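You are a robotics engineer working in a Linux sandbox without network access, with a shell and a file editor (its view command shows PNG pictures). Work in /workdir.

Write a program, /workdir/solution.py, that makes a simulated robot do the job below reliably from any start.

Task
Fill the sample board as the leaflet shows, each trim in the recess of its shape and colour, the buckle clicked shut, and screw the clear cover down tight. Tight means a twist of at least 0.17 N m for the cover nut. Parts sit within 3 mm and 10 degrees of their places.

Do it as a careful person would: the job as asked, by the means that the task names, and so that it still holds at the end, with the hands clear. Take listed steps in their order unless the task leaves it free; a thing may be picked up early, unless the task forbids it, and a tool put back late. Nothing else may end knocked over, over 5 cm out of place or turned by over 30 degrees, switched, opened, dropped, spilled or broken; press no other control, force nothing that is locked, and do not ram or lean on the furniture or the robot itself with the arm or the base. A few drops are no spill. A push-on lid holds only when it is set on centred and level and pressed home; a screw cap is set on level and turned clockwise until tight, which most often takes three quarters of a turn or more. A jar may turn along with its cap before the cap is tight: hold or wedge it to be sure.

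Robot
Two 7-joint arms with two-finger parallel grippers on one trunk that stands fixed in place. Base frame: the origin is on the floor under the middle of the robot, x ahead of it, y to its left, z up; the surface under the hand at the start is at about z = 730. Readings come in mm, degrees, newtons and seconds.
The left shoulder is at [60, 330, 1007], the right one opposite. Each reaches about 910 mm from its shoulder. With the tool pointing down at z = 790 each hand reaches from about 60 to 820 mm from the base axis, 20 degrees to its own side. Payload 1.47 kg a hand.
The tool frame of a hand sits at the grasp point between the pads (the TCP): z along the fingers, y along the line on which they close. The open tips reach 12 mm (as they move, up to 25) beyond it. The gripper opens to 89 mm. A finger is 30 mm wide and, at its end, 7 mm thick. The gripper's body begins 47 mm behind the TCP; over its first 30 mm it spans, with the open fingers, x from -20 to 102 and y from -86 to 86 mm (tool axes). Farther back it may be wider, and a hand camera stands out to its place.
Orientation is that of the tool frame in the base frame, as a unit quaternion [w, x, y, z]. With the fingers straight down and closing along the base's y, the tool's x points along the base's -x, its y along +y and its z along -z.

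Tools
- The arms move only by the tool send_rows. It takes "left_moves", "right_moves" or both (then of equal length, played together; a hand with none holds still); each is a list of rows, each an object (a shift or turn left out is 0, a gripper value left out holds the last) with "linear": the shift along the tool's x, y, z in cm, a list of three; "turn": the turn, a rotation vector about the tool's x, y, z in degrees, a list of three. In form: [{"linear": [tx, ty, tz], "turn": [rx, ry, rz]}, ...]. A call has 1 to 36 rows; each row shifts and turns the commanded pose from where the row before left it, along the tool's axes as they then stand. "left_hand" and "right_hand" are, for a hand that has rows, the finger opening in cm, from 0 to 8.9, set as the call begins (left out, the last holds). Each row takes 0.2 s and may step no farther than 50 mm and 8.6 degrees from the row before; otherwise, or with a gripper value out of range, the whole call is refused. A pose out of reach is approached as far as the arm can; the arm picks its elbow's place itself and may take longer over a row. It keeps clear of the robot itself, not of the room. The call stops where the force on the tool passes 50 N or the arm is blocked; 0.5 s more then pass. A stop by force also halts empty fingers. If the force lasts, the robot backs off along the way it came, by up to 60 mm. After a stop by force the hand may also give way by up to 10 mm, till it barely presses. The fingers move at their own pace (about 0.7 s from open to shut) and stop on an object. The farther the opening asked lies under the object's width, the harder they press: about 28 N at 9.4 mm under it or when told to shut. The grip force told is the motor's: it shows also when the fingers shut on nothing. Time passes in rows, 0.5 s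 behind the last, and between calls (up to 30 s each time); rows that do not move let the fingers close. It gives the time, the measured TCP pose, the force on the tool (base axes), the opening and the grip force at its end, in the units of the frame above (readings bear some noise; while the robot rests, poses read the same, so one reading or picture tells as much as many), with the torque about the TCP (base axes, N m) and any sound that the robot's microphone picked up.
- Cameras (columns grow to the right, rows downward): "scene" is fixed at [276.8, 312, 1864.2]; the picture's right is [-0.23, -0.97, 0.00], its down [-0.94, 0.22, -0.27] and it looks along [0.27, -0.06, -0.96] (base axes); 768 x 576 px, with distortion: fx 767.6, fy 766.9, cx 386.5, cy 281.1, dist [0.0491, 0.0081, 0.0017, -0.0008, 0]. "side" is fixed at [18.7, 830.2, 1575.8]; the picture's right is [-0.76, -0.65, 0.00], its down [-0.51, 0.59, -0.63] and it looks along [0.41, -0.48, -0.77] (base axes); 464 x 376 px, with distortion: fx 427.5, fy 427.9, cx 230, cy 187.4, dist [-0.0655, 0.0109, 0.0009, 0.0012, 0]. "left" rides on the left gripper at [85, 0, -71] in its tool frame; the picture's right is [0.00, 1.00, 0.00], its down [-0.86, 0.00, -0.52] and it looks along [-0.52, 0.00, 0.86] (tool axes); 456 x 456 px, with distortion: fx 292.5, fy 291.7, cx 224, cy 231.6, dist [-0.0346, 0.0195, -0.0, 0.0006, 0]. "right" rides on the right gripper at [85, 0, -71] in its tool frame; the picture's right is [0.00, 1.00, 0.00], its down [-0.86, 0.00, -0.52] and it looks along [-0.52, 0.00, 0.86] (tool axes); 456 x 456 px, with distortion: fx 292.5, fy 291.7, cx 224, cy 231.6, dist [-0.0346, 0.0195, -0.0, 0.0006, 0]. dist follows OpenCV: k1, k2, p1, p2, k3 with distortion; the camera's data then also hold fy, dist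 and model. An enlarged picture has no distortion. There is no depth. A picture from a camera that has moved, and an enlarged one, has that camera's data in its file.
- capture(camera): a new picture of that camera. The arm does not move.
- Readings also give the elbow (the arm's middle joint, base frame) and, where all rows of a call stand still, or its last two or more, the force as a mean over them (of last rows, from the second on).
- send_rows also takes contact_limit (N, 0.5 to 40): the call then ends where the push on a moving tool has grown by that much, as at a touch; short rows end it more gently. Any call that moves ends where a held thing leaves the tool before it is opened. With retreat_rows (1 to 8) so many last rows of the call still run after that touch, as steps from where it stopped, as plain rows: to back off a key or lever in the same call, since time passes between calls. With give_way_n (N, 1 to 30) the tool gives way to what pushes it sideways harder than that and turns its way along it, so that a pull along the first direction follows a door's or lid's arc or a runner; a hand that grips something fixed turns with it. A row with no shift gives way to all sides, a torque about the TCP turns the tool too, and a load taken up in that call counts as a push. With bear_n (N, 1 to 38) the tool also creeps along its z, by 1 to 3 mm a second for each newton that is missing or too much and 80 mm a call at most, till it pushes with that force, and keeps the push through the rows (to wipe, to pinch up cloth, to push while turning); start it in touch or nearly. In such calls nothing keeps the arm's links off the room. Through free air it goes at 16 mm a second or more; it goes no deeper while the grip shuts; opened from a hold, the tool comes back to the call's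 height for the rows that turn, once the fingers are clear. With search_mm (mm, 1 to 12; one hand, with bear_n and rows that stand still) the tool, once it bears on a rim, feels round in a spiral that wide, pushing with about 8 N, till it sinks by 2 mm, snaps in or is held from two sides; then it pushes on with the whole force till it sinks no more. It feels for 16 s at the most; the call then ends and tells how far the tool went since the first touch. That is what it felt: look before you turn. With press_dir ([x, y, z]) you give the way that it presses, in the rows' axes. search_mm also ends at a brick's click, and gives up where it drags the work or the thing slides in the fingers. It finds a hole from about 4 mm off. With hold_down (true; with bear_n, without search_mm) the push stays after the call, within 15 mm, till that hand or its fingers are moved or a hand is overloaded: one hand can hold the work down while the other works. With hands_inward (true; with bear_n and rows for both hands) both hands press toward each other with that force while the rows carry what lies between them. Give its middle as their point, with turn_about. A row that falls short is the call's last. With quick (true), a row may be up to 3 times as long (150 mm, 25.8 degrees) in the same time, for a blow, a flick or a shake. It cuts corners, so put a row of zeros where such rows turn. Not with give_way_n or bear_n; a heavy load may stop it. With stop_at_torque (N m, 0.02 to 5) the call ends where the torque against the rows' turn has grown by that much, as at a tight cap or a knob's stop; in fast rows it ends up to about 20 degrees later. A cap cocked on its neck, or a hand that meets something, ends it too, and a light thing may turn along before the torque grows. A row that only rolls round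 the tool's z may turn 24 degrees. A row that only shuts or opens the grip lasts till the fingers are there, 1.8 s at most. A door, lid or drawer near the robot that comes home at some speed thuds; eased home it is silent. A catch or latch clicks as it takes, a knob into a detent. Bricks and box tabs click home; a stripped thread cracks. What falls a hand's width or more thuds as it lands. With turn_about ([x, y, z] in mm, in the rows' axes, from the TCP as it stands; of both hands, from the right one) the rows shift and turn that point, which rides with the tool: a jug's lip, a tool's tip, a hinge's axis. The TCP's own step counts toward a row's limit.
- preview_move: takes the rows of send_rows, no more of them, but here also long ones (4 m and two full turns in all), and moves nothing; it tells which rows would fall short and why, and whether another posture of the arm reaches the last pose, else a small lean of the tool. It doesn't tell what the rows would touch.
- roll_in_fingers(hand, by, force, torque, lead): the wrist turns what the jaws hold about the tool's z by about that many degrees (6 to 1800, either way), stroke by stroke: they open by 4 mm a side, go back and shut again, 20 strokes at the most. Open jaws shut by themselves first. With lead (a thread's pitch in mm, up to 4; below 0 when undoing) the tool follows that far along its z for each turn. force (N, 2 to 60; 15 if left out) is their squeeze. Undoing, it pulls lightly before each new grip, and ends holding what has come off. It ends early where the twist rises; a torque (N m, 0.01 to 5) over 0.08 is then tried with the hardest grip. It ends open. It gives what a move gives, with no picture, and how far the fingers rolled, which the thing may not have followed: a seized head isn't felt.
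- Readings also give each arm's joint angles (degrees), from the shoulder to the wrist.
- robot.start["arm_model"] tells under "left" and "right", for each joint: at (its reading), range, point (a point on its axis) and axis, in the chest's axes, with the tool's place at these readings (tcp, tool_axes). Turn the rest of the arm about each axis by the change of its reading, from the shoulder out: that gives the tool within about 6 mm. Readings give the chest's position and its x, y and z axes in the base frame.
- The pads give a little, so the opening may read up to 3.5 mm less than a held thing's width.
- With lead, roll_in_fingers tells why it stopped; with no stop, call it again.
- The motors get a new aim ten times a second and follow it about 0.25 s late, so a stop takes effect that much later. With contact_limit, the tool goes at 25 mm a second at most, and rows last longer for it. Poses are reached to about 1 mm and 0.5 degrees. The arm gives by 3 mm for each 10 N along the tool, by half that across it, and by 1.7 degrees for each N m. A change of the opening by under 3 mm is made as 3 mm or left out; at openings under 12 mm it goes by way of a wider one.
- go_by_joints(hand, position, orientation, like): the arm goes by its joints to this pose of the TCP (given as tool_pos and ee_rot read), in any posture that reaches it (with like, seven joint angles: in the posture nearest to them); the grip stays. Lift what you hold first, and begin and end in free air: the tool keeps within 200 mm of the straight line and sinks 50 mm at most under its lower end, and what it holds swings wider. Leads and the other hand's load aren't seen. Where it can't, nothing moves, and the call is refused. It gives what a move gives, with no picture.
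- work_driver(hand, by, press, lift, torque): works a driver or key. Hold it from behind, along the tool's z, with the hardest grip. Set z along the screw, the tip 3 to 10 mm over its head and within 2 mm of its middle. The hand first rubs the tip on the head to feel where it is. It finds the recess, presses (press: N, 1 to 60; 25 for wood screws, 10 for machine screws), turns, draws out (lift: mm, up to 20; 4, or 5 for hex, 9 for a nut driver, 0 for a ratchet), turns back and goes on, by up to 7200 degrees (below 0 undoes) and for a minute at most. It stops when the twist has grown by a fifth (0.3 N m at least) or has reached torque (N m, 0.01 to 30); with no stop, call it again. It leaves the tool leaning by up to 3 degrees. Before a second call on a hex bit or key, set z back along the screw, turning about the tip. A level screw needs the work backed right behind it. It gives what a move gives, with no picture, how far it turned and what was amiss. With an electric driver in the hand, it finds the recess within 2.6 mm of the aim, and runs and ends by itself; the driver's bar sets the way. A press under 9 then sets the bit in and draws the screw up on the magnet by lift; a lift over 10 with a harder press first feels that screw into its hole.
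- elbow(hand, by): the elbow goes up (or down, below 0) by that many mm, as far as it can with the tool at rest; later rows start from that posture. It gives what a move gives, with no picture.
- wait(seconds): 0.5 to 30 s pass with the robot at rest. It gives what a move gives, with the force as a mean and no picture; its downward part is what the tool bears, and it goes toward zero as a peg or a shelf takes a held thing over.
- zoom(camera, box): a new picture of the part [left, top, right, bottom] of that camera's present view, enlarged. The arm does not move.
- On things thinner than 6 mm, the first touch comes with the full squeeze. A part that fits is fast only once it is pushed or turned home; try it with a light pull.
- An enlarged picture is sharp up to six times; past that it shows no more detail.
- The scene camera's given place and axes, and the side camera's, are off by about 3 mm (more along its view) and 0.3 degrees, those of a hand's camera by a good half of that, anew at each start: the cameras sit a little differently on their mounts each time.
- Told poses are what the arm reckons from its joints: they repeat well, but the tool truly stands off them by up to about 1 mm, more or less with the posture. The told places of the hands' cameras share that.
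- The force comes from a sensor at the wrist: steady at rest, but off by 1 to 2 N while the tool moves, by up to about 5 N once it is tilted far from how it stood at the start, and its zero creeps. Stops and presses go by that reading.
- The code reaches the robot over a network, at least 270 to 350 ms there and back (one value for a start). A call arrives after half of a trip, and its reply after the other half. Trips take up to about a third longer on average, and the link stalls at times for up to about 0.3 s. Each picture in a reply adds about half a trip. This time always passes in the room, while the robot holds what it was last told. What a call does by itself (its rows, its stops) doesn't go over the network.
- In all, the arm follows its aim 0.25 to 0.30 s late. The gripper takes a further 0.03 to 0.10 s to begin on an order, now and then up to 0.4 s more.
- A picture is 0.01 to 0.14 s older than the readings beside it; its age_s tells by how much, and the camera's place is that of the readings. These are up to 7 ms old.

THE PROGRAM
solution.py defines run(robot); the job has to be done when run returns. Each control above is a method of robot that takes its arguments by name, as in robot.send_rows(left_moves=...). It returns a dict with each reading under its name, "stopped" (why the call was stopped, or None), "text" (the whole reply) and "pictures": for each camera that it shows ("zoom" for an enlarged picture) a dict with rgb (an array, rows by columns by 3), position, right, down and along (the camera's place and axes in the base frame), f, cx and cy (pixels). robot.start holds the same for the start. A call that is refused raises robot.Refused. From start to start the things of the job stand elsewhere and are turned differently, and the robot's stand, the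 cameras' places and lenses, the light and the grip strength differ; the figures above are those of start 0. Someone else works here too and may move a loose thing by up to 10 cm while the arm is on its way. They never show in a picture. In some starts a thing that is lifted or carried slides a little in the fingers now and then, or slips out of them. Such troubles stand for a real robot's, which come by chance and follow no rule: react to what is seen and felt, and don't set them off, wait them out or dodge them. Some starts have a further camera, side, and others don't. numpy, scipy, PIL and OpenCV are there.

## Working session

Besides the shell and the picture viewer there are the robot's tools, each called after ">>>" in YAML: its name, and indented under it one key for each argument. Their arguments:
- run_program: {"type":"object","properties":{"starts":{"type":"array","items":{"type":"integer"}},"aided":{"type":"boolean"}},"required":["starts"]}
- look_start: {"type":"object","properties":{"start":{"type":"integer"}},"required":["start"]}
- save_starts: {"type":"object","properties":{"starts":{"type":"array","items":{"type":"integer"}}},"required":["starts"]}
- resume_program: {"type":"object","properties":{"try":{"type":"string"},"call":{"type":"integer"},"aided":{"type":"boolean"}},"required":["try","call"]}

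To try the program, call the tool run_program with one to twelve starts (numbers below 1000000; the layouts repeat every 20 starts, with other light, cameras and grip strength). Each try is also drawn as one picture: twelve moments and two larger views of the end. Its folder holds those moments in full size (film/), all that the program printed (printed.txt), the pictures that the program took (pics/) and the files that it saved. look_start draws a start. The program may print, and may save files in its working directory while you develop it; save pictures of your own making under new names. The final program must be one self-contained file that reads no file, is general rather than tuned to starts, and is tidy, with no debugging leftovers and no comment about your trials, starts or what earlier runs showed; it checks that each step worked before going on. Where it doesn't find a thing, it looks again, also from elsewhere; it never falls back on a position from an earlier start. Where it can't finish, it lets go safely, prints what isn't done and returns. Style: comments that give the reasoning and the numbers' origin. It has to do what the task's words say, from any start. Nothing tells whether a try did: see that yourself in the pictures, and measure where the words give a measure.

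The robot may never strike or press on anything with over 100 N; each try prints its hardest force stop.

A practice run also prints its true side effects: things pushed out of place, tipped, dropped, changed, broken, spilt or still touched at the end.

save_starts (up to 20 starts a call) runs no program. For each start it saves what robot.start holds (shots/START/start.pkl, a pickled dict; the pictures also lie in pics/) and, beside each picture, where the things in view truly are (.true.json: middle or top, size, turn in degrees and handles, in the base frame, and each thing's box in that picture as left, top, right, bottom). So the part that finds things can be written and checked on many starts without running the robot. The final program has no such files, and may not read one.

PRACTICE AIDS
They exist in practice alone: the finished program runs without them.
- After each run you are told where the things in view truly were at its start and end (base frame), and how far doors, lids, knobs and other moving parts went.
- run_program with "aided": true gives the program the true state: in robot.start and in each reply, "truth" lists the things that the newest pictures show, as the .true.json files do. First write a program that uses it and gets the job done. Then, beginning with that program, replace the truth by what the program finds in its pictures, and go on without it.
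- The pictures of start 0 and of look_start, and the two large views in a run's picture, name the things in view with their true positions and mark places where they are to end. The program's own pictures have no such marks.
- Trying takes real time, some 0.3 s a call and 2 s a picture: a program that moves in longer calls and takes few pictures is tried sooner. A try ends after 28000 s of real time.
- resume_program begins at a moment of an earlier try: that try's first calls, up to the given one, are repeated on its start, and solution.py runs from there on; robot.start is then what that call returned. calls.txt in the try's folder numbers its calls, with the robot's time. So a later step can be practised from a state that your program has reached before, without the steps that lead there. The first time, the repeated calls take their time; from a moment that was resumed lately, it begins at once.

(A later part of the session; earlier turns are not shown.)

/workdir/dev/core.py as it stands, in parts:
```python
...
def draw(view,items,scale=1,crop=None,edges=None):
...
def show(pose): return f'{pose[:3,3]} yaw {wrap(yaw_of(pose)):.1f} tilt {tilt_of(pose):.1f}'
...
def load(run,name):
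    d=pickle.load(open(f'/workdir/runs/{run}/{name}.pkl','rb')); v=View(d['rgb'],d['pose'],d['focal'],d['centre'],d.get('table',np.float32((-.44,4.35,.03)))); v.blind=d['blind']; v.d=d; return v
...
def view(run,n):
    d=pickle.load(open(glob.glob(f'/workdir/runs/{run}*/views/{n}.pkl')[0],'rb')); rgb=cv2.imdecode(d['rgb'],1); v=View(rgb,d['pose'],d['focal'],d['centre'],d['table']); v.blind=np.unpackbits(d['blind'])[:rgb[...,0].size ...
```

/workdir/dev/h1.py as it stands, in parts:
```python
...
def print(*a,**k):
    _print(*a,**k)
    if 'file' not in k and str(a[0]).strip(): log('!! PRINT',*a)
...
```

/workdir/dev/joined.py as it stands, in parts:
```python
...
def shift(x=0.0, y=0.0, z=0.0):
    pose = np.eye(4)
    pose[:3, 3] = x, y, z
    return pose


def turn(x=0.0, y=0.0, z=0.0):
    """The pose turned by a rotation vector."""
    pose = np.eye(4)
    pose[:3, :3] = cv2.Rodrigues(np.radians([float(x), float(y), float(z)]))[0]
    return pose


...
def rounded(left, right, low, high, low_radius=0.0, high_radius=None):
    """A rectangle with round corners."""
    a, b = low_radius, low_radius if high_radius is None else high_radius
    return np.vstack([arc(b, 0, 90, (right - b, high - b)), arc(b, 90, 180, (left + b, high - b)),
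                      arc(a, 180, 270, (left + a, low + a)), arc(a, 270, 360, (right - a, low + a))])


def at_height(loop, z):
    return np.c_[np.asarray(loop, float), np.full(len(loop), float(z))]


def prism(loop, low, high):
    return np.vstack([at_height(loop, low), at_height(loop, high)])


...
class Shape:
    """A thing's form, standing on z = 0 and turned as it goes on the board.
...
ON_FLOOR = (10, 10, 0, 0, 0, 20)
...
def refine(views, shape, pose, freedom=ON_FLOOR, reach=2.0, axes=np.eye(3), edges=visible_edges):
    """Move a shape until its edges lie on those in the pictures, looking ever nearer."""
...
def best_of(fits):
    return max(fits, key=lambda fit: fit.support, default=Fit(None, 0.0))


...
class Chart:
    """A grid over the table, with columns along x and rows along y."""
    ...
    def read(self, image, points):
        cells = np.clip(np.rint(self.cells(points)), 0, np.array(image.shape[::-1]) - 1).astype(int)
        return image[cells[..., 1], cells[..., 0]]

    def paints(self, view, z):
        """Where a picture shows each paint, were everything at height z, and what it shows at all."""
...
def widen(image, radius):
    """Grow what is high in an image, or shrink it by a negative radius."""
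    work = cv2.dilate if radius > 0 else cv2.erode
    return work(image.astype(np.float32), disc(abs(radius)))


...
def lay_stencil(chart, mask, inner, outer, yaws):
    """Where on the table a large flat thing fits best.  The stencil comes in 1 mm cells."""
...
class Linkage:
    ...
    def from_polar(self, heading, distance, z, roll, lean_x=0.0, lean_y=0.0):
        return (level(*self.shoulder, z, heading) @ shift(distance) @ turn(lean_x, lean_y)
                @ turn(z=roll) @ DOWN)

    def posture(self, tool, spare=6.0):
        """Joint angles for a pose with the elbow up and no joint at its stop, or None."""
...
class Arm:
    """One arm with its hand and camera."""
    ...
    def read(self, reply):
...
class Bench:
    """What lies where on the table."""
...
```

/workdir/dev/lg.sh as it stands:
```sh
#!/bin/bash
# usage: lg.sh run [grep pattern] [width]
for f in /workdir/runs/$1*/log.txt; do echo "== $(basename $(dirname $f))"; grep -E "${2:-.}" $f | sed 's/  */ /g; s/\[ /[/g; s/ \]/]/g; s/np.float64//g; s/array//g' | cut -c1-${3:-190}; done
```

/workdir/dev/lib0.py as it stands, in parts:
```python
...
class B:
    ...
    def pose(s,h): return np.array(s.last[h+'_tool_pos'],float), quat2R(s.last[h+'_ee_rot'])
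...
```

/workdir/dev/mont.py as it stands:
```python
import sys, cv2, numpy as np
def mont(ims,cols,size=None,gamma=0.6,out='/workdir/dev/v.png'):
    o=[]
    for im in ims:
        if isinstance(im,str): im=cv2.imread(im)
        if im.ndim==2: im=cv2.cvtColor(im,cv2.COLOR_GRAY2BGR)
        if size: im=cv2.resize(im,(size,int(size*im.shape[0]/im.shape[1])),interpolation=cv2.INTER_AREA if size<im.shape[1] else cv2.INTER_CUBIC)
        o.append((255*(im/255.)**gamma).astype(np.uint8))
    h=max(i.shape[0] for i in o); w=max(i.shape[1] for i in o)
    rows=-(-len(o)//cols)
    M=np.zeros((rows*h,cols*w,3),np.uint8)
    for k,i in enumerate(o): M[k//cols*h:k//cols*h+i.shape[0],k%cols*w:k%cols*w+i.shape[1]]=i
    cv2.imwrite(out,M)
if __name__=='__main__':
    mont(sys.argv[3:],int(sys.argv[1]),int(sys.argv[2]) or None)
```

View /workdir/dev/v.png

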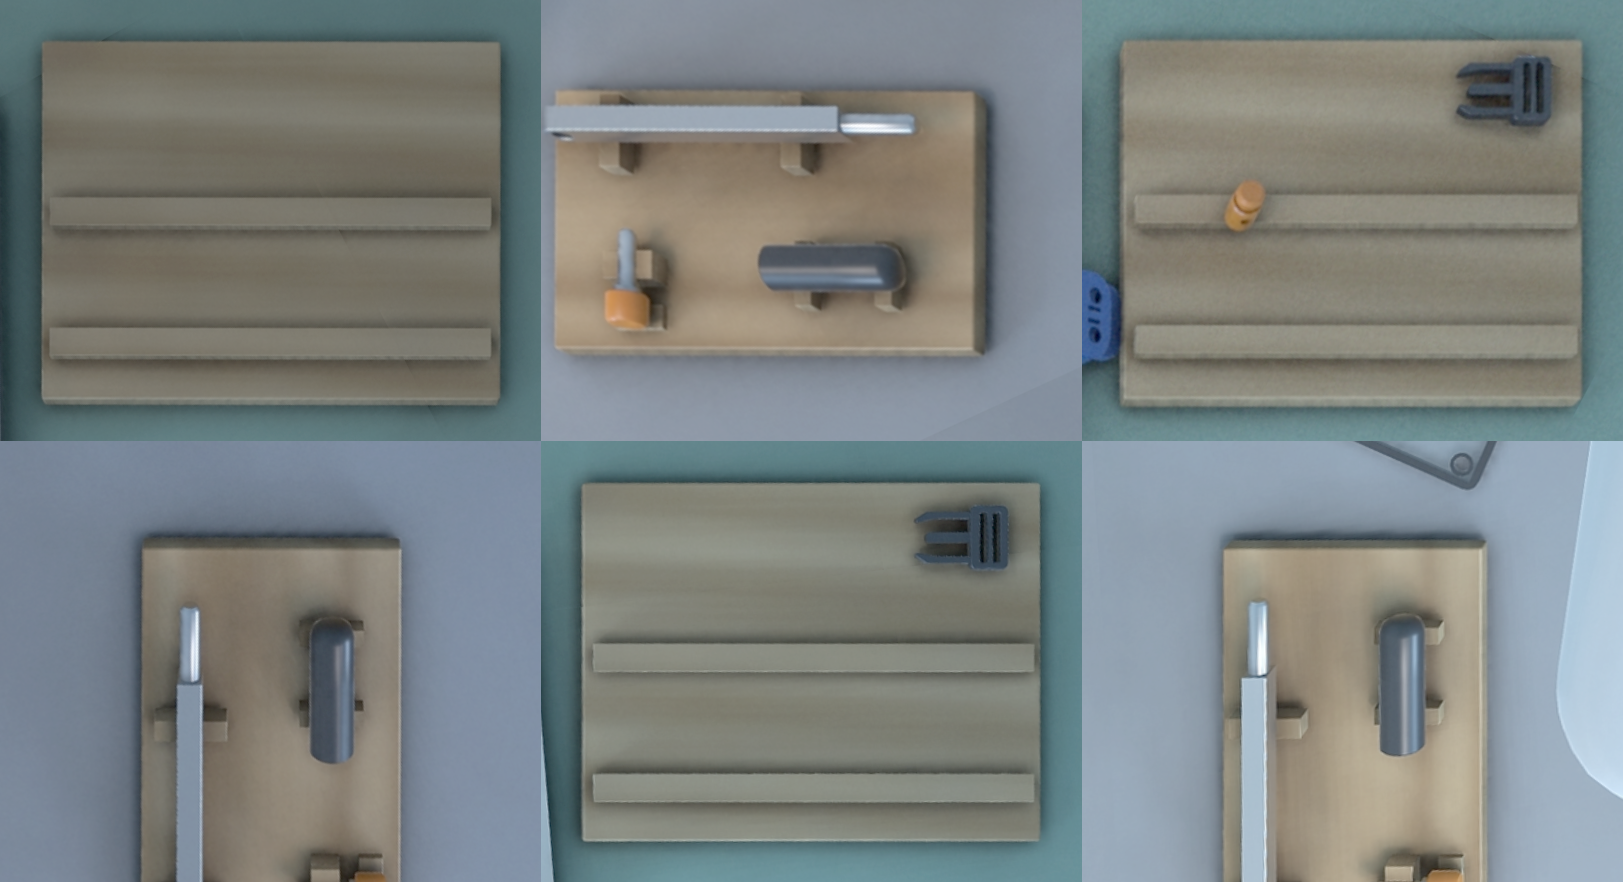

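```bash
cd /workdir && dev/lg.sh 025_start51 . 210 | awk '$1>=80 && $1<=125'; sed -n '88,98p' runs/025_start51/calls.txt | cut -c1-260; echo; dev/lg.sh 025_start53 . 210 | awk '$1>=45 && $1<=120'
```

```text
 82 184 locate yellow rope lock [268.1 47.97 1.03] yaw 89.9 tilt 0.0 moved [-0.31 -0.09 1.03] truth err [0.1 -0.03 0.58] -0 tilt 0 sup [0.11, 0.11, 0.19, 0.81] view 24
 86 192 !! SETBACK in take the yellow rope lock is not where it was sup [0.86] view 25
 86 192 !! PRINT Setback with the yellow rope lock: the yellow rope lock is not where it was.
 87 194 !! stopped send_rows stopped in row 2 (left hand): the force on the tool passed its limit at 50 N (the readings are from after the stop); the commanded pose is now the measured one
 87 194 !! SETBACK in pass_over the left hand did not get where it should sup [] view 25
 87 194 !! goal [172.87 640.1 320.] yaw -110.0 tilt 180.0 at [269.2 46.9 36.4] yaw 89.9 tilt 179.7 [67.4 3.2 -13.5 153.5 1.7 23.2 -37.6]
 87 194 !! PRINT Setback with the yellow rope lock: the left hand did not get where it should.
 88 199 !! text ['stops so far: 1, the hardest at 50 N']
 98 202 recheck lost [] board True
 98 202 survey [414.71 150.05 1.06] yaw -89.9 tilt 0.0 missing [] sup [0.83] view 26
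 100 215 set out left [-52. 380. 320. 180. 0. 0.] [51. -19. 1. 122. 0. 77. -0.]
 101 218 !! text ['stops so far: 1, the hardest at 50 N']
 103 222 !! text ['stops so far: 1, the hardest at 50 N']
 104 222 locate yellow rope lock [278.65 46.27 0.56] yaw 89.9 tilt 0.0 moved [-0.38 -0.04 0.56] truth err [-0.35 0.27 0.11] -0 tilt 0 sup [0.09, 0.2, 0.74, 0.74] view 28
 105 226 !! text ['stops so far: 1, the hardest at 50 N']
 106 228 !! text ['stops so far: 1, the hardest at 50 N']
 108 230 !! text ['stops so far: 1, the hardest at 50 N']
 109 232 !! text ['stops so far: 1, the hardest at 50 N']
 109 232 take yellow rope lock left polar [-52. 358. 29. 232. -0. 0.] gap 54 41.6 27.4 N held [0.16 -0. 28.3] to [245. 45. 0.] yaw -12.0 tilt 0.0 sup [0.89] view 29
 110 236 !! text ['stops so far: 1, the hardest at 50 N']
 111 237 !! text ['stops so far: 1, the hardest at 50 N']
 112 240 lower [0.13 0.32 0.7] 0.1 F [0.3 -0.3 0.3]
 113 241 !! text ['stops so far: 1, the hardest at 50 N']
 114 243 !! text ['stops so far: 1, the hardest at 50 N']
 115 245 !! text ['stops so far: 1, the hardest at 50 N']
 117 250 !! text ['stops so far: 1, the hardest at 50 N']
 118 250 locate yellow rope lock [244.96 45. 0.57] yaw -11.4 tilt 0.0 moved [-0.24 -0.28 0.57] truth err [-0.04 -0. 0.12] 1 tilt 0 sup [0.09, 0.2, 0.79, 0.81] view 31
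 119 253 !! text ['stops so far: 1, the hardest at 50 N']
 120 255 !! text ['stops so far: 1, the hardest at 50 N']
 122 257 !! text ['stops so far: 1, the hardest at 50 N']
 123 259 !! text ['stops so far: 1, the hardest at 50 N']
 123 259 take yellow rope lock left polar [-57. 340. 29. 46. 0. -0.] gap 49 36.8 27.8 N held [0.07 -0.15 28.45] to [488.16 150.21 13.06] yaw -89.9 tilt 0.0 sup [0.88] view 32
 124 267 !! text ['stops so far: 1, the hardest at 50 N']
 125 268 !! text ['stops so far: 1, the hardest at 50 N']
88 199.3 s send_rows
89 201.6 s go_by_joints
90 202.0 s zoom
91 202.6 s zoom
92 203.2 s zoom
93 203.8 s zoom
94 204.4 s zoom
95 205.1 s zoom
96 205.8 s zoom
97 206.3 s zoom
98 207.0 s zoom

 49 116 take blue rope lock right polar [23. 663. 29. 344. -0. -0.] gap 49 36.8 28.1 N held [-0.31 -0.15 29.14] to [470. -180. 0.] yaw 155.1 tilt 0.0 sup [0.87] view 11
 52 127 lower [-0.37 -0.7 0.57] -0.3 F [-0.3 0.4 0.]
 58 144 set out left [-51. 539. 321. 180. 0. 0.] [50. 12. 2. 88. -0. 80. 0.]
 62 153 locate blue rope lock [471.28 -179.07 0.06] yaw 155.1 tilt 0.0 moved [0.63 0.45 0.06] truth err [0.28 0.93 -0.39] 0 tilt 0 sup [0.1, 0.18, 0.74, 0.75] view 13
 67 161 take blue rope lock left polar [-51. 654. 29. 206. -0. 0.] gap 49 36.8 27.7 N held [-0.67 -0.15 29.31] to [538.39 201.2 12.93] yaw -89.8 tilt 0.0 sup [0.87] view 14
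 68 166 !! stopped send_rows stopped in row 23 (left hand): the held thing left the tool; the commanded pose is now the measured one
 68 166 !! SETBACK in pass_over the blue rope lock has slipped sup [] view 14
 68 166 !! goal [538.54 201.92 60.23] yaw -89.8 tilt 179.9 at [538.1 201.9 93.4] yaw -90.1 tilt 179.8 [51.3 20.4 -37.7 121.4 18.2 43.6 91.9]
 68 166 !! PRINT Setback with the blue rope lock: the blue rope lock has slipped.
 68 166 emptied [('blue rope lock', 24.8)]
 79 177 recheck lost ['cover'] board True
 79 177 survey [464.6 300.95 0.93] yaw -89.8 tilt 0.0 missing [] sup [0.8, 0.46] view 15
 79 177 !! SETBACK in seat_trim the blue rope lock is where no hand can get at it sup [] view 15
 79 177 !! PRINT Setback with the blue rope lock: the blue rope lock is where no hand can get at it.
 88 177 recheck lost ['cover'] board True
 88 177 survey [464.6 300.95 0.93] yaw -89.8 tilt 0.0 missing ['blue rope lock'] sup [0.8, 0.4] view 16
 90 198 set out left [-15. 495. 320. 180. 0. 0.] [8. 3. 8. 100. -1. 77. 1.]
 94 206 track [0.07 -0.05 -0.13] -0.04 sup [0.74] view 18
 94 206 !! SETBACK in locate the blue rope lock is not where it was sup [0.11, 0.11, 0.11, 0.36] view 18
 94 206 !! PRINT Setback with the blue rope lock: the blue rope lock is not where it was.
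 105 220 recheck lost ['cover'] board True
 105 220 survey [464.74 300.95 0.79] yaw -89.8 tilt 0.0 missing ['blue rope lock'] sup [0.8, 0.4] view 19
 114 220 survey [464.74 300.95 0.79] yaw -89.8 tilt 0.0 missing [] sup [0.55] view 20
 116 240 set out left [-34. 396. 320. 180. -0. 0.] [33. -16. 1. 120. 0. 76. -0.]
 120 248 locate yellow rope lock [386.6 105.5 0.51] yaw -99.8 tilt 0.0 moved [-0.33 -0.46 0.51] truth err [-0.4 0.5 0.06] 0 tilt 0 sup [0.1, 0.19, 0.71, 0.74] view 22
```

```bash
cd /workdir && dev/lg.sh 025_start50 'strap ring|lower|hold|track' 200 | awk '$1>=150 && $1<=330' | sed -E 's/truth err/te/; s/ to \[.*sup/ sup/' | head -70
```

```text
 151 350 track [0.16 0.51 0.2] -0.04 sup [0.93] view 35
 152 350 hold [-0.19 -0.08 -0.03] [-0.18 -0.76 0.24] te [-0.4 0.71 0.15] -0 tilt 0 sup [0.81] view 36
 154 355 lower [-0.4 0.73 2.38] 0.1 F [0.2 -0.5 0.9]
 157 360 lower [-0. -0.22 0.08] 0.1 F [0.4 -0.7 0.9]
 162 367 track [0.03 -0.6 -0.4] 0.03 sup [0.7] view 38
 173 390 track [0.01 0.38 0.32] -0.04 sup [0.81] view 42
 174 390 hold [-0.55 -0.04 -0.03] [-0.28 -0.82 -1.09] te [-0.14 -0.56 -1.02] 0 tilt 0 sup [0.81] view 43
 176 395 lower [0.45 0.06 1.23] 0.2 F [0. -1. 0.5]
 181 402 track [0.34 -0.38 -0.12] 0.02 sup [0.73] view 45
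 192 426 track [0.06 -0.98 0.21] 0.06 sup [0.73] view 49
 193 426 hold [-0.43 -0.05 -0.02] [0.33 -0.47 -0.1] te [-0.35 -0.32 0.66] 0 tilt 0 sup [0.7, 0.69, 0.75] view 50
 195 432 lower [0.14 0.16 2.13] 0.1 F [0.3 -0.1 0.7]
 198 437 lower [-0.11 -0.12 0.03] -0.4 F [0.8 -0.3 0.6]
 203 444 track [-0.04 0.39 -0.16] -0.2 sup [0.72] view 52
 207 453 locate 38 mm strap ring [510.31 -134.25 19.17] yaw -89.9 tilt 0.0 moved [-1.03 -0.16 0.17] te [0.31 0.75 0.17] 0 tilt 0 sup [0.19, 0.19, 0.86] view 54
 212 460 take 38 mm strap ring left polar [-46. 647. 46. 316. -0. -0.] gap 46 33.6 28.0 N held [-0.03 0. 26.57] sup [0.94] view 55
 214 463 track [-0.14 1.04 0.15] 0.05 sup [0.94] view 56
 215 463 hold [-0.92 -0.07 -0.02] [0.32 -0.49 -0.24] te [0.45 0.01 -0.05] 0 tilt 0 sup [0.9] view 57
 217 468 lower [-0.08 -0.17 2.44] -0.1 F [0.6 -0.4 0.6]
 220 472 lower [0.06 0.3 1.13] -0.1 F [0.9 -0.6 0.7]
 225 479 track [0.1 -0.48 -1.01] 0.06 sup [0.77] view 59
 225 479 SEATED 38 mm strap ring [0.07 0.47 -0.47] yaw -0.0 tilt 0.8 te [-0.32 0.56 -0.88] 0 tilt 0 sup [0.69] view 59
 229 487 locate 25 mm strap ring [510.43 -209.56 18.61] yaw -89.8 tilt 0.0 moved [-1.13 -0.69 -0.39] te [0.43 0.44 -0.39] 0 tilt 0 sup [0.1, 0.1, 0.19, 0.86] view 61
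 234 495 take 25 mm strap ring left polar [-50. 703. 45. 320. -0. -0.] gap 39 26.8 28.1 N held [0.27 0. 26.08] sup [0.93] view 62
 236 498 track [-0.12 0.39 0.92] 0.03 sup [0.94] view 63
 237 498 hold [-0.27 0.07 -0.01] [0.09 -0.4 -0.46] te [0.45 -0.16 -0.66] 1 tilt 0 sup [0.8] view 64
 239 503 lower [0.26 -0.47 2.22] 0.1 F [1. -1. 0.7]
 244 510 track [0.09 -0.23 -0.18] -0.02 sup [0.69] view 66
 244 510 !! NOT seated 25 mm strap ring [-0.4 -0.84 0.4] yaw 1.0 tilt 4.6 te [0.37 -0.02 -0.28] 1 tilt 5 sup [0.79] view 66
 248 517 locate 25 mm strap ring [476.54 89.36 13.64] yaw -89.2 tilt 5.0 moved [0.34 0.18 0.9] te [0.71 0.16 0.63] 1 tilt 5 sup [0.14, 0.18, 0.76, 0.85] view 68
 253 525 take 25 mm strap ring left polar [-30. 481. 41. 301. -0. -0.] gap 39 26.8 28.7 N held [0.63 -0. 26.98] sup [0.88] view 69
 255 527 track [-0.1 0.24 0.24] 0.04 sup [0.96] view 70
 256 527 hold [-0.64 -0.3 -0.19] [3.06 -0.33 -0.61] te [0.02 0.91 0.57] 1 tilt 3 sup [0.7, 0.71, 0.82] view 71
 258 532 lower [-0.23 0.18 2.51] 0.1 F [1. -0.8 1.]
 261 536 lower [0.03 -0.41 2.82] 0.1 F [0.6 -0.6 1.]
 264 541 lower [-0.73 0.57 2.51] -0.4 F [0.9 -0.6 0.8]
 267 545 lower [-0.64 0.18 2.81] 0.1 F [0.9 -1.1 0.6]
 270 549 lower [0.07 -0.12 2.61] 0.1 F [0.9 -1. 1.2]
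 273 554 lower [-0.29 0.42 2.5] 0.1 F [1.3 -0.6 1.2]
 276 558 lower [0.45 -0.09 2.72] 0.1 F [1.2 -1. 0.6]
 279 562 lower [-0.43 0.1 2.81] 0.1 F [0.8 -0.8 1.3]
 284 569 track [0.42 -0.28 -0.34] 0.04 sup [0.78] view 73
 284 569 !! NOT seated 25 mm strap ring [-0.4 0.53 1.24] yaw 0.4 tilt 5.0 te [0.69 -0.04 -0.54] 1 tilt 5 sup [0.77] view 73
 288 576 locate 25 mm strap ring [477.98 89.05 13.65] yaw -89.6 tilt 4.8 moved [0.12 -0.09 0.18] te [0.8 -0.13 -0.36] 0 tilt 5 sup [0.13, 0.18, 0.75, 0.84] view 75
 293 585 take 25 mm strap ring left polar [-30. 482. 40. 300. -0. -0.] gap 39 27.2 27.6 N held [0.6 0. 26.4] sup [0.88] view 76
 295 586 track [-0.03 0.34 0.31] 0.03 sup [0.96] view 77
 296 586 hold [-1.37 -0.06 -0.] [-0.5 0.27 -0.98] te [-0.18 -0.32 -1.02] 0 tilt 3 sup [0.7, 0.71, 0.77] view 78
 298 592 lower [-0.12 1.11 2.37] 0.2 F [0.8 -0.7 1.2]
 301 596 lower [0.05 -0.17 2.15] -0.4 F [1. -0.7 0.8]
 306 603 track [0.09 -0.34 -0.35] 0.04 sup [0.69] view 80
 306 603 !! NOT seated 25 mm strap ring [-0.31 -0.78 0.52] yaw -0.5 tilt 4.6 te [-0.2 -0.17 -0.3] 1 tilt 5 sup [0.79] view 80
 310 610 locate 25 mm strap ring [477.03 89.18 13.13] yaw -90.2 tilt 4.1 moved [0.35 0.18 0.42] te [0.15 0.01 0.12] 1 tilt 5 sup [0.13, 0.18, 0.7, 0.79] view 82
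 315 618 take 25 mm strap ring left polar [-30. 482. 40. 300. -0. -0.] gap 39 27.2 27.9 N held [0.03 -0. 27.5] sup [0.86] view 83
 317 620 track [-0.09 0.13 0.32] -0.08 sup [0.96] view 84
 318 620 hold [-0.22 -0.25 -0.91] [2.81 0.6 -1.2] te [0.42 0.34 0.55] 0 tilt 3 sup [0.73, 0.73, 0.8] view 85
 320 625 lower [-0.03 0.18 2.98] -0.1 F [1.1 -1. 1.]
 323 630 lower [-0.1 -0.01 2.9] 0.4 F [0.8 -0.9 1.]
 326 634 lower [-0.03 -0.12 2.78] -0.1 F [1.1 -0.8 1.2]
 329 639 lower [-0.44 0.69 2.98] -0.1 F [1. -0.4 0.6]
```

```bash
cd /workdir && dev/lg.sh 025_start51 . 210 | awk '$1>=60 && $1<=82'; sed -n '80,88p' runs/025_start51/calls.txt | cut -c1-260; ls runs/025_start51 runs/025_start51/film; cat > dev/g2.py <<'E'
exec(open('/workdir/dev/core.py').read())
ims=[]
for n in (23,24,25,29):
    v=view('025_start51',n); print(show(v.d['tool']),v.d['gap'])
    ims.append(cv2.resize(draw(v,[]),(380,380)))
v=view('025_start51',26); ims.append(draw(v,[],crop=((270,47,5),110,380)))
mont(ims,5,gamma=1)
E
python3 dev/g2.py
```

```text
 63 148 locate green rope lock [312.84 -335.77 0.57] yaw -159.4 tilt 0.0 moved [-0.63 -0.26 0.57] truth err [-0.16 0.23 0.12] 1 tilt 0 sup [0.1, 0.17, 0.74, 0.78] view 17
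 68 157 take green rope lock left polar [-69. 712. 29. 270. -0. 0.] gap 49 36.8 28.1 N held [-0.25 -0.15 28.91] to [488.38 100.34 13.19] yaw -89.9 tilt 0.0 sup [0.87] view 18
 70 161 track [-0.38 0.17 -0.16] -0.01 sup [0.93] view 19
 71 161 hold [1.25 -0.02 0.] [-0.16 0.19 0.43] truth err [-0.58 -0.18 0.86] -0 tilt 1 sup [0.83, 0.85, 0.85] view 20
 73 168 lower [-0.4 -0.04 -0.35] 0.3 F [0.3 -0.4 -0.1]
 78 175 track [0.27 -0.31 0.02] -0.0 sup [0.9] view 22
 78 175 SEATED green rope lock [0.04 -0.52 -0.61] yaw 0.2 tilt 1.6 truth err [-0.19 -0.69 -0.] -1 tilt 0 sup [0.77] view 22
 82 184 locate yellow rope lock [268.1 47.97 1.03] yaw 89.9 tilt 0.0 moved [-0.31 -0.09 1.03] truth err [0.1 -0.03 0.58] -0 tilt 0 sup [0.11, 0.11, 0.19, 0.81] view 24
80 180.5 s zoom
81 184.2 s send_rows
82 184.5 s zoom
83 187.6 s send_rows
84 189.6 s send_rows
85 190.0 s zoom
86 192.3 s send_rows
87 193.6 s send_rows
88 199.3 s send_rows
runs/025_start51:
calls.txt
film
film.png
log.txt
pics
printed.txt
solution.py
views

runs/025_start51/film:
00_0s.png
01_57s.png
02_125s.png
03_180s.png
04_253s.png
05_352s.png
06_437s.png
07_611s.png
08_846s.png
09_1045s.png
10_1235s.png
11_1395s.png
[267.56  48.19  75.07] yaw 160.0 tilt 179.9 46.9
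[267.65  48.57  74.62] yaw 90.5 tilt 179.8 46.9
[267.99  48.76  31.2 ] yaw 90.0 tilt 179.8 50.0
[278.25  46.03  28.97] yaw 179.7 tilt 179.5 54.2
```

View /workdir/dev/v.png

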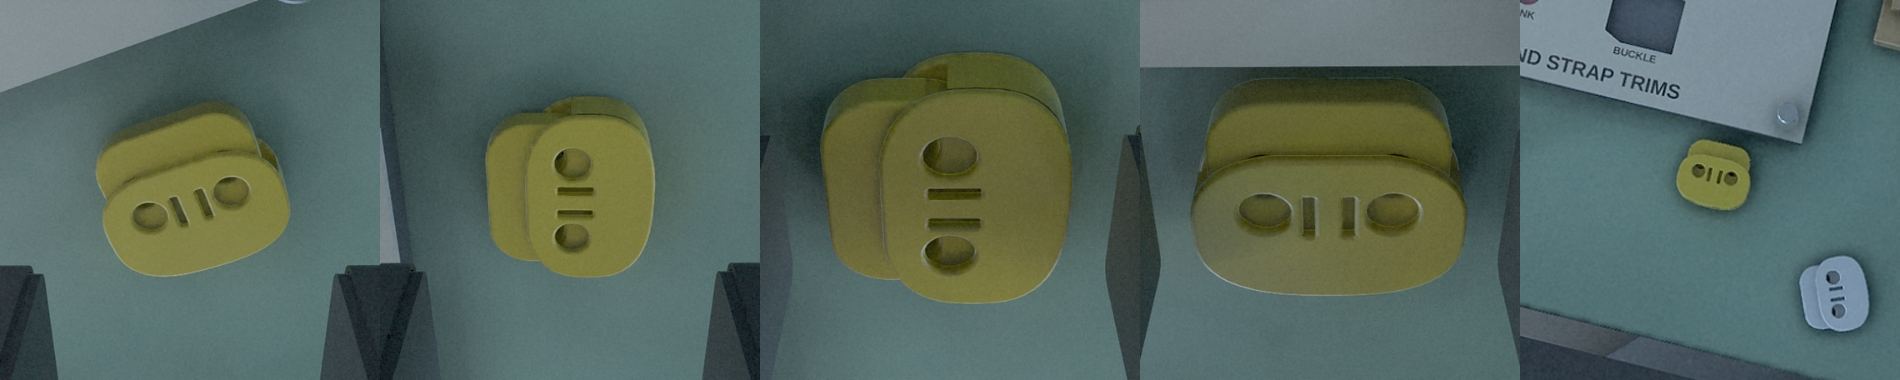

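```bash
cd /workdir && cp -r src dev/src_025 && cat > dev/g3.py <<'E'
exec(open('/workdir/dev/core.py').read())
def mk(u=114,v=89,ru=110,r1=3,r2=-62,w=7):
    loops=[rounded(-ru,ru,y-w,y+w) for y in (r1,r2)]
    return Shape([prism(rounded(-u,u,-v,v),0,12)]+[prism(l,12,19) for l in loops],[at_height(rounded(-u,u,-v,v),12)]+[at_height(l,19) for l in loops])
RACK=mk()
def find_rack(view,chart,paints):
    stencil=Chart(0,160); slab=stencil.draw(RACK.solids)
    rough=lay_stencil(chart,paints['wood'],slab,widen(slab,10)-slab,range(0,180,3))
    fits=[refine([view],RACK,rough.pose@turn(z=yaw),ON_FLOOR,4.0) for yaw in (0,180)]
    return rough,fits
data=[]
for s in range(48,60):
    v=view(f'025_start{s}',8); v.blind[:]=False; b=Bench()
    P,_=b.chart.paints(v,10); t=time.time()
    r,f=find_rack(v,b.chart,P); print(s,round(r.support,2),[round(x.support,2) for x in f],show(best_of(f).pose),round(time.time()-t,2)); data.append((v,best_of(f).pose))
base=dict(u=114,v=89,ru=110,r1=3,r2=-62,w=7)
for k in base:
    print(k,[(base[k]+d,round(np.mean([refine([v],mk(**{**base,k:base[k]+d}),p,ON_FLOOR,1.).support for v,p in data]),3)) for d in (-1,-.5,0,.5,1)])
E
python3 dev/g3.py | sed 's/np.float64//g'
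```

```text
48 0.75 [(0.53), (0.54)] [ 456.47 -141.3     0.  ] yaw -90.2 tilt 0.0 0.39
49 0.7 [(0.53), (0.45)] [462.6 -34.2   0. ] yaw 89.6 tilt 0.0 0.66
50 0.74 [(0.51), (0.49)] [ 509.73 -139.48    0.  ] yaw 90.2 tilt 0.0 0.45
51 0.69 [(0.56), (0.55)] [ 465.81 -141.61    0.  ] yaw 89.1 tilt 0.0 0.47
52 0.71 [(0.58), (0.61)] [546.62 -86.03   0.  ] yaw -94.3 tilt 0.0 0.39
53 0.63 [(0.52), (0.55)] [525.55   9.11   0.  ] yaw -85.2 tilt 0.0 0.53
54 0.69 [(0.49), (0.46)] [ 522.1  -139.01    0.  ] yaw 88.2 tilt 0.0 0.58
55 0.71 [(0.54), (0.57)] [557.84 -91.35   0.  ] yaw -90.2 tilt 0.0 0.35
56 0.72 [(0.6), (0.62)] [606.48 -40.86   0.  ] yaw -90.1 tilt 0.0 0.68
57 0.72 [(0.54), (0.48)] [608.34 -90.82   0.  ] yaw 89.7 tilt 0.0 0.71
58 0.66 [(0.48), (0.5)] [457.61 -40.73   0.  ] yaw -90.2 tilt 0.0 0.69
59 0.69 [(0.53), (0.53)] [531.86 -81.48   0.  ] yaw -84.1 tilt 0.0 0.6
u [(113, (0.501)), (113.5, (0.508)), (114, (0.546)), (114.5, (0.562)), (115, (0.594))]
v [(88, (0.504)), (88.5, (0.511)), (89, (0.546)), (89.5, (0.555)), (90, (0.556))]
ru [(109, (0.552)), (109.5, (0.551)), (110, (0.546)), (110.5, (0.547)), (111, (0.549))]
r1 [(2, (0.558)), (2.5, (0.548)), (3, (0.546)), (3.5, (0.527)), (4, (0.518))]
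r2 [(-63, (0.546)), (-62.5, (0.544)), (-62, (0.546)), (-61.5, (0.537)), (-61, (0.524))]
w [(6, (0.535)), (6.5, (0.527)), (7, (0.546)), (7.5, (0.535)), (8, (0.543))]
```

```bash
cd /workdir && cat > dev/fake.py <<'E'
import pickle
class Fake:
    class Refused(Exception): pass
    def __init__(s,n): s.start=pickle.load(open(f'/workdir/shots/{n}/start.pkl','rb')); s.start.setdefault('text','')
E
cat > dev/g4.py <<'E'
exec(open('/workdir/dev/core.py').read())
from fake import Fake
a=Arm(Fake(9),'left'); print(a.linkage.range, a.linkage.shoulder)
for d in (120,140,160,180,200,220):
    print(d,[(lean,[None if (j:=a.linkage.posture(shift(z=z)@a.linkage.from_polar(0,d,29,180,0,lean))) is None else j[[1,3,5]].round().tolist() for z in (0,50)]) for lean in (0,15,-15)])
import json
for n in range(40):
    r=Fake(n); print(n,np.round(r.start['chest position']),end='; ') if n%10==9 else None
E
python3 dev/g4.py; dev/lg.sh 025_start49 . 200 | awk '$1>=505 && $1<=532'; for s in 48 50 52 53 54 55 56 57 58 59; do dev/lg.sh 025_start$s 'take.*nut' 60 | tail -n +2| cut -d' ' -f5-13 | tr '\n' ';'; done
```

```text
[[-175.  175.]
 [-116.  118.]
 [-175.  175.]
 [  -3.  181.]
 [-175.  175.]
 [ -95.  178.]
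 [-175.  175.]] [ 59.8 330. ]
120 [(0, [None, None]), (15, [None, None]), (-15, [None, None])]
140 [(0, [None, None]), (15, [None, None]), (-15, [None, None])]
160 [(0, [None, None]), (15, [None, None]), (-15, [None, None])]
180 [(0, [None, None]), (15, [[-17.0, 174.0, 38.0], [-31.0, 172.0, 54.0]]), (-15, [None, None])]
200 [(0, [None, None]), (15, [[-12.0, 170.0, 37.0], [-25.0, 168.0, 52.0]]), (-15, [None, None])]
220 [(0, [None, None]), (15, [[-8.0, 166.0, 37.0], [-20.0, 165.0, 51.0]]), (-15, [None, None])]
9 [  -0.   -0. 1007.]; 19 [  -0.    0. 1007.]; 29 [   0.    0. 1007.]; 39 [  -0.    0. 1007.];  516 943 recheck lost [] board True
 516 943 survey [414.67 250.94 0.59] yaw -89.7 tilt 0.0 missing [] sup [] view 157
 518 961 !! REFUSED go_by_joints it found no way there; nothing moved
 519 966 !! text ['right hand out of reach, approached as far as the arm can: row 19 (row 19: the arm would meet the other arm; short by 26.0 mm and 3.0 degrees)']
 519 966 !! SETBACK in pass_over the right hand did not get where it should sup [] view 157
 519 966 !! goal [223.65 323.55 73.87] yaw -72.3 tilt 180.0 at [243.2 308.6 87.7] yaw -75.6 tilt 179.7 [60.5 49.8 20.9 71. -17.6 62.4 -21.6]
 519 966 !! PRINT Setback with the far cover nut: the right hand did not get where it should.
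 531 981 recheck lost [] board True
 531 981 survey [414.67 250.94 0.59] yaw -89.7 tilt 0.0 missing [] sup [] view 158
far cover nut left polar [-62. 332. 30. 64.;near cover nut left polar [-61. 401. 30. 66.;far cover nut left polar [-29. 271. 28. 37.;near cover nut left polar [-17. 607. 29. 24.;far cover nut left polar [-46. 390. 29. 46.;near cover nut left polar [-61. 499. 29. 64.;far cover nut left polar [-50. 419. 30. 50.;near cover nut left polar [-55. 547. 30. 56.;far cover nut left polar [-29. 290. 29. 36.;SETBACK in take the near cover nut has slipped;near cover nut left polar [-46. 434. 30. 49.;far cover nut left polar [-28. 419. 31. 29.;near cover nut left polar [-5. 655. 30. 18.;far cover nut left polar [-58. 376. 29. 54.;near cover nut right polar [75. 719. 29. 288.;near cover nut left polar [-52. 299. 30. 55.;far cover nut left polar [-53. 386. 30. 57.;near cover nut left polar [-11. 271. 29. 192.;
```

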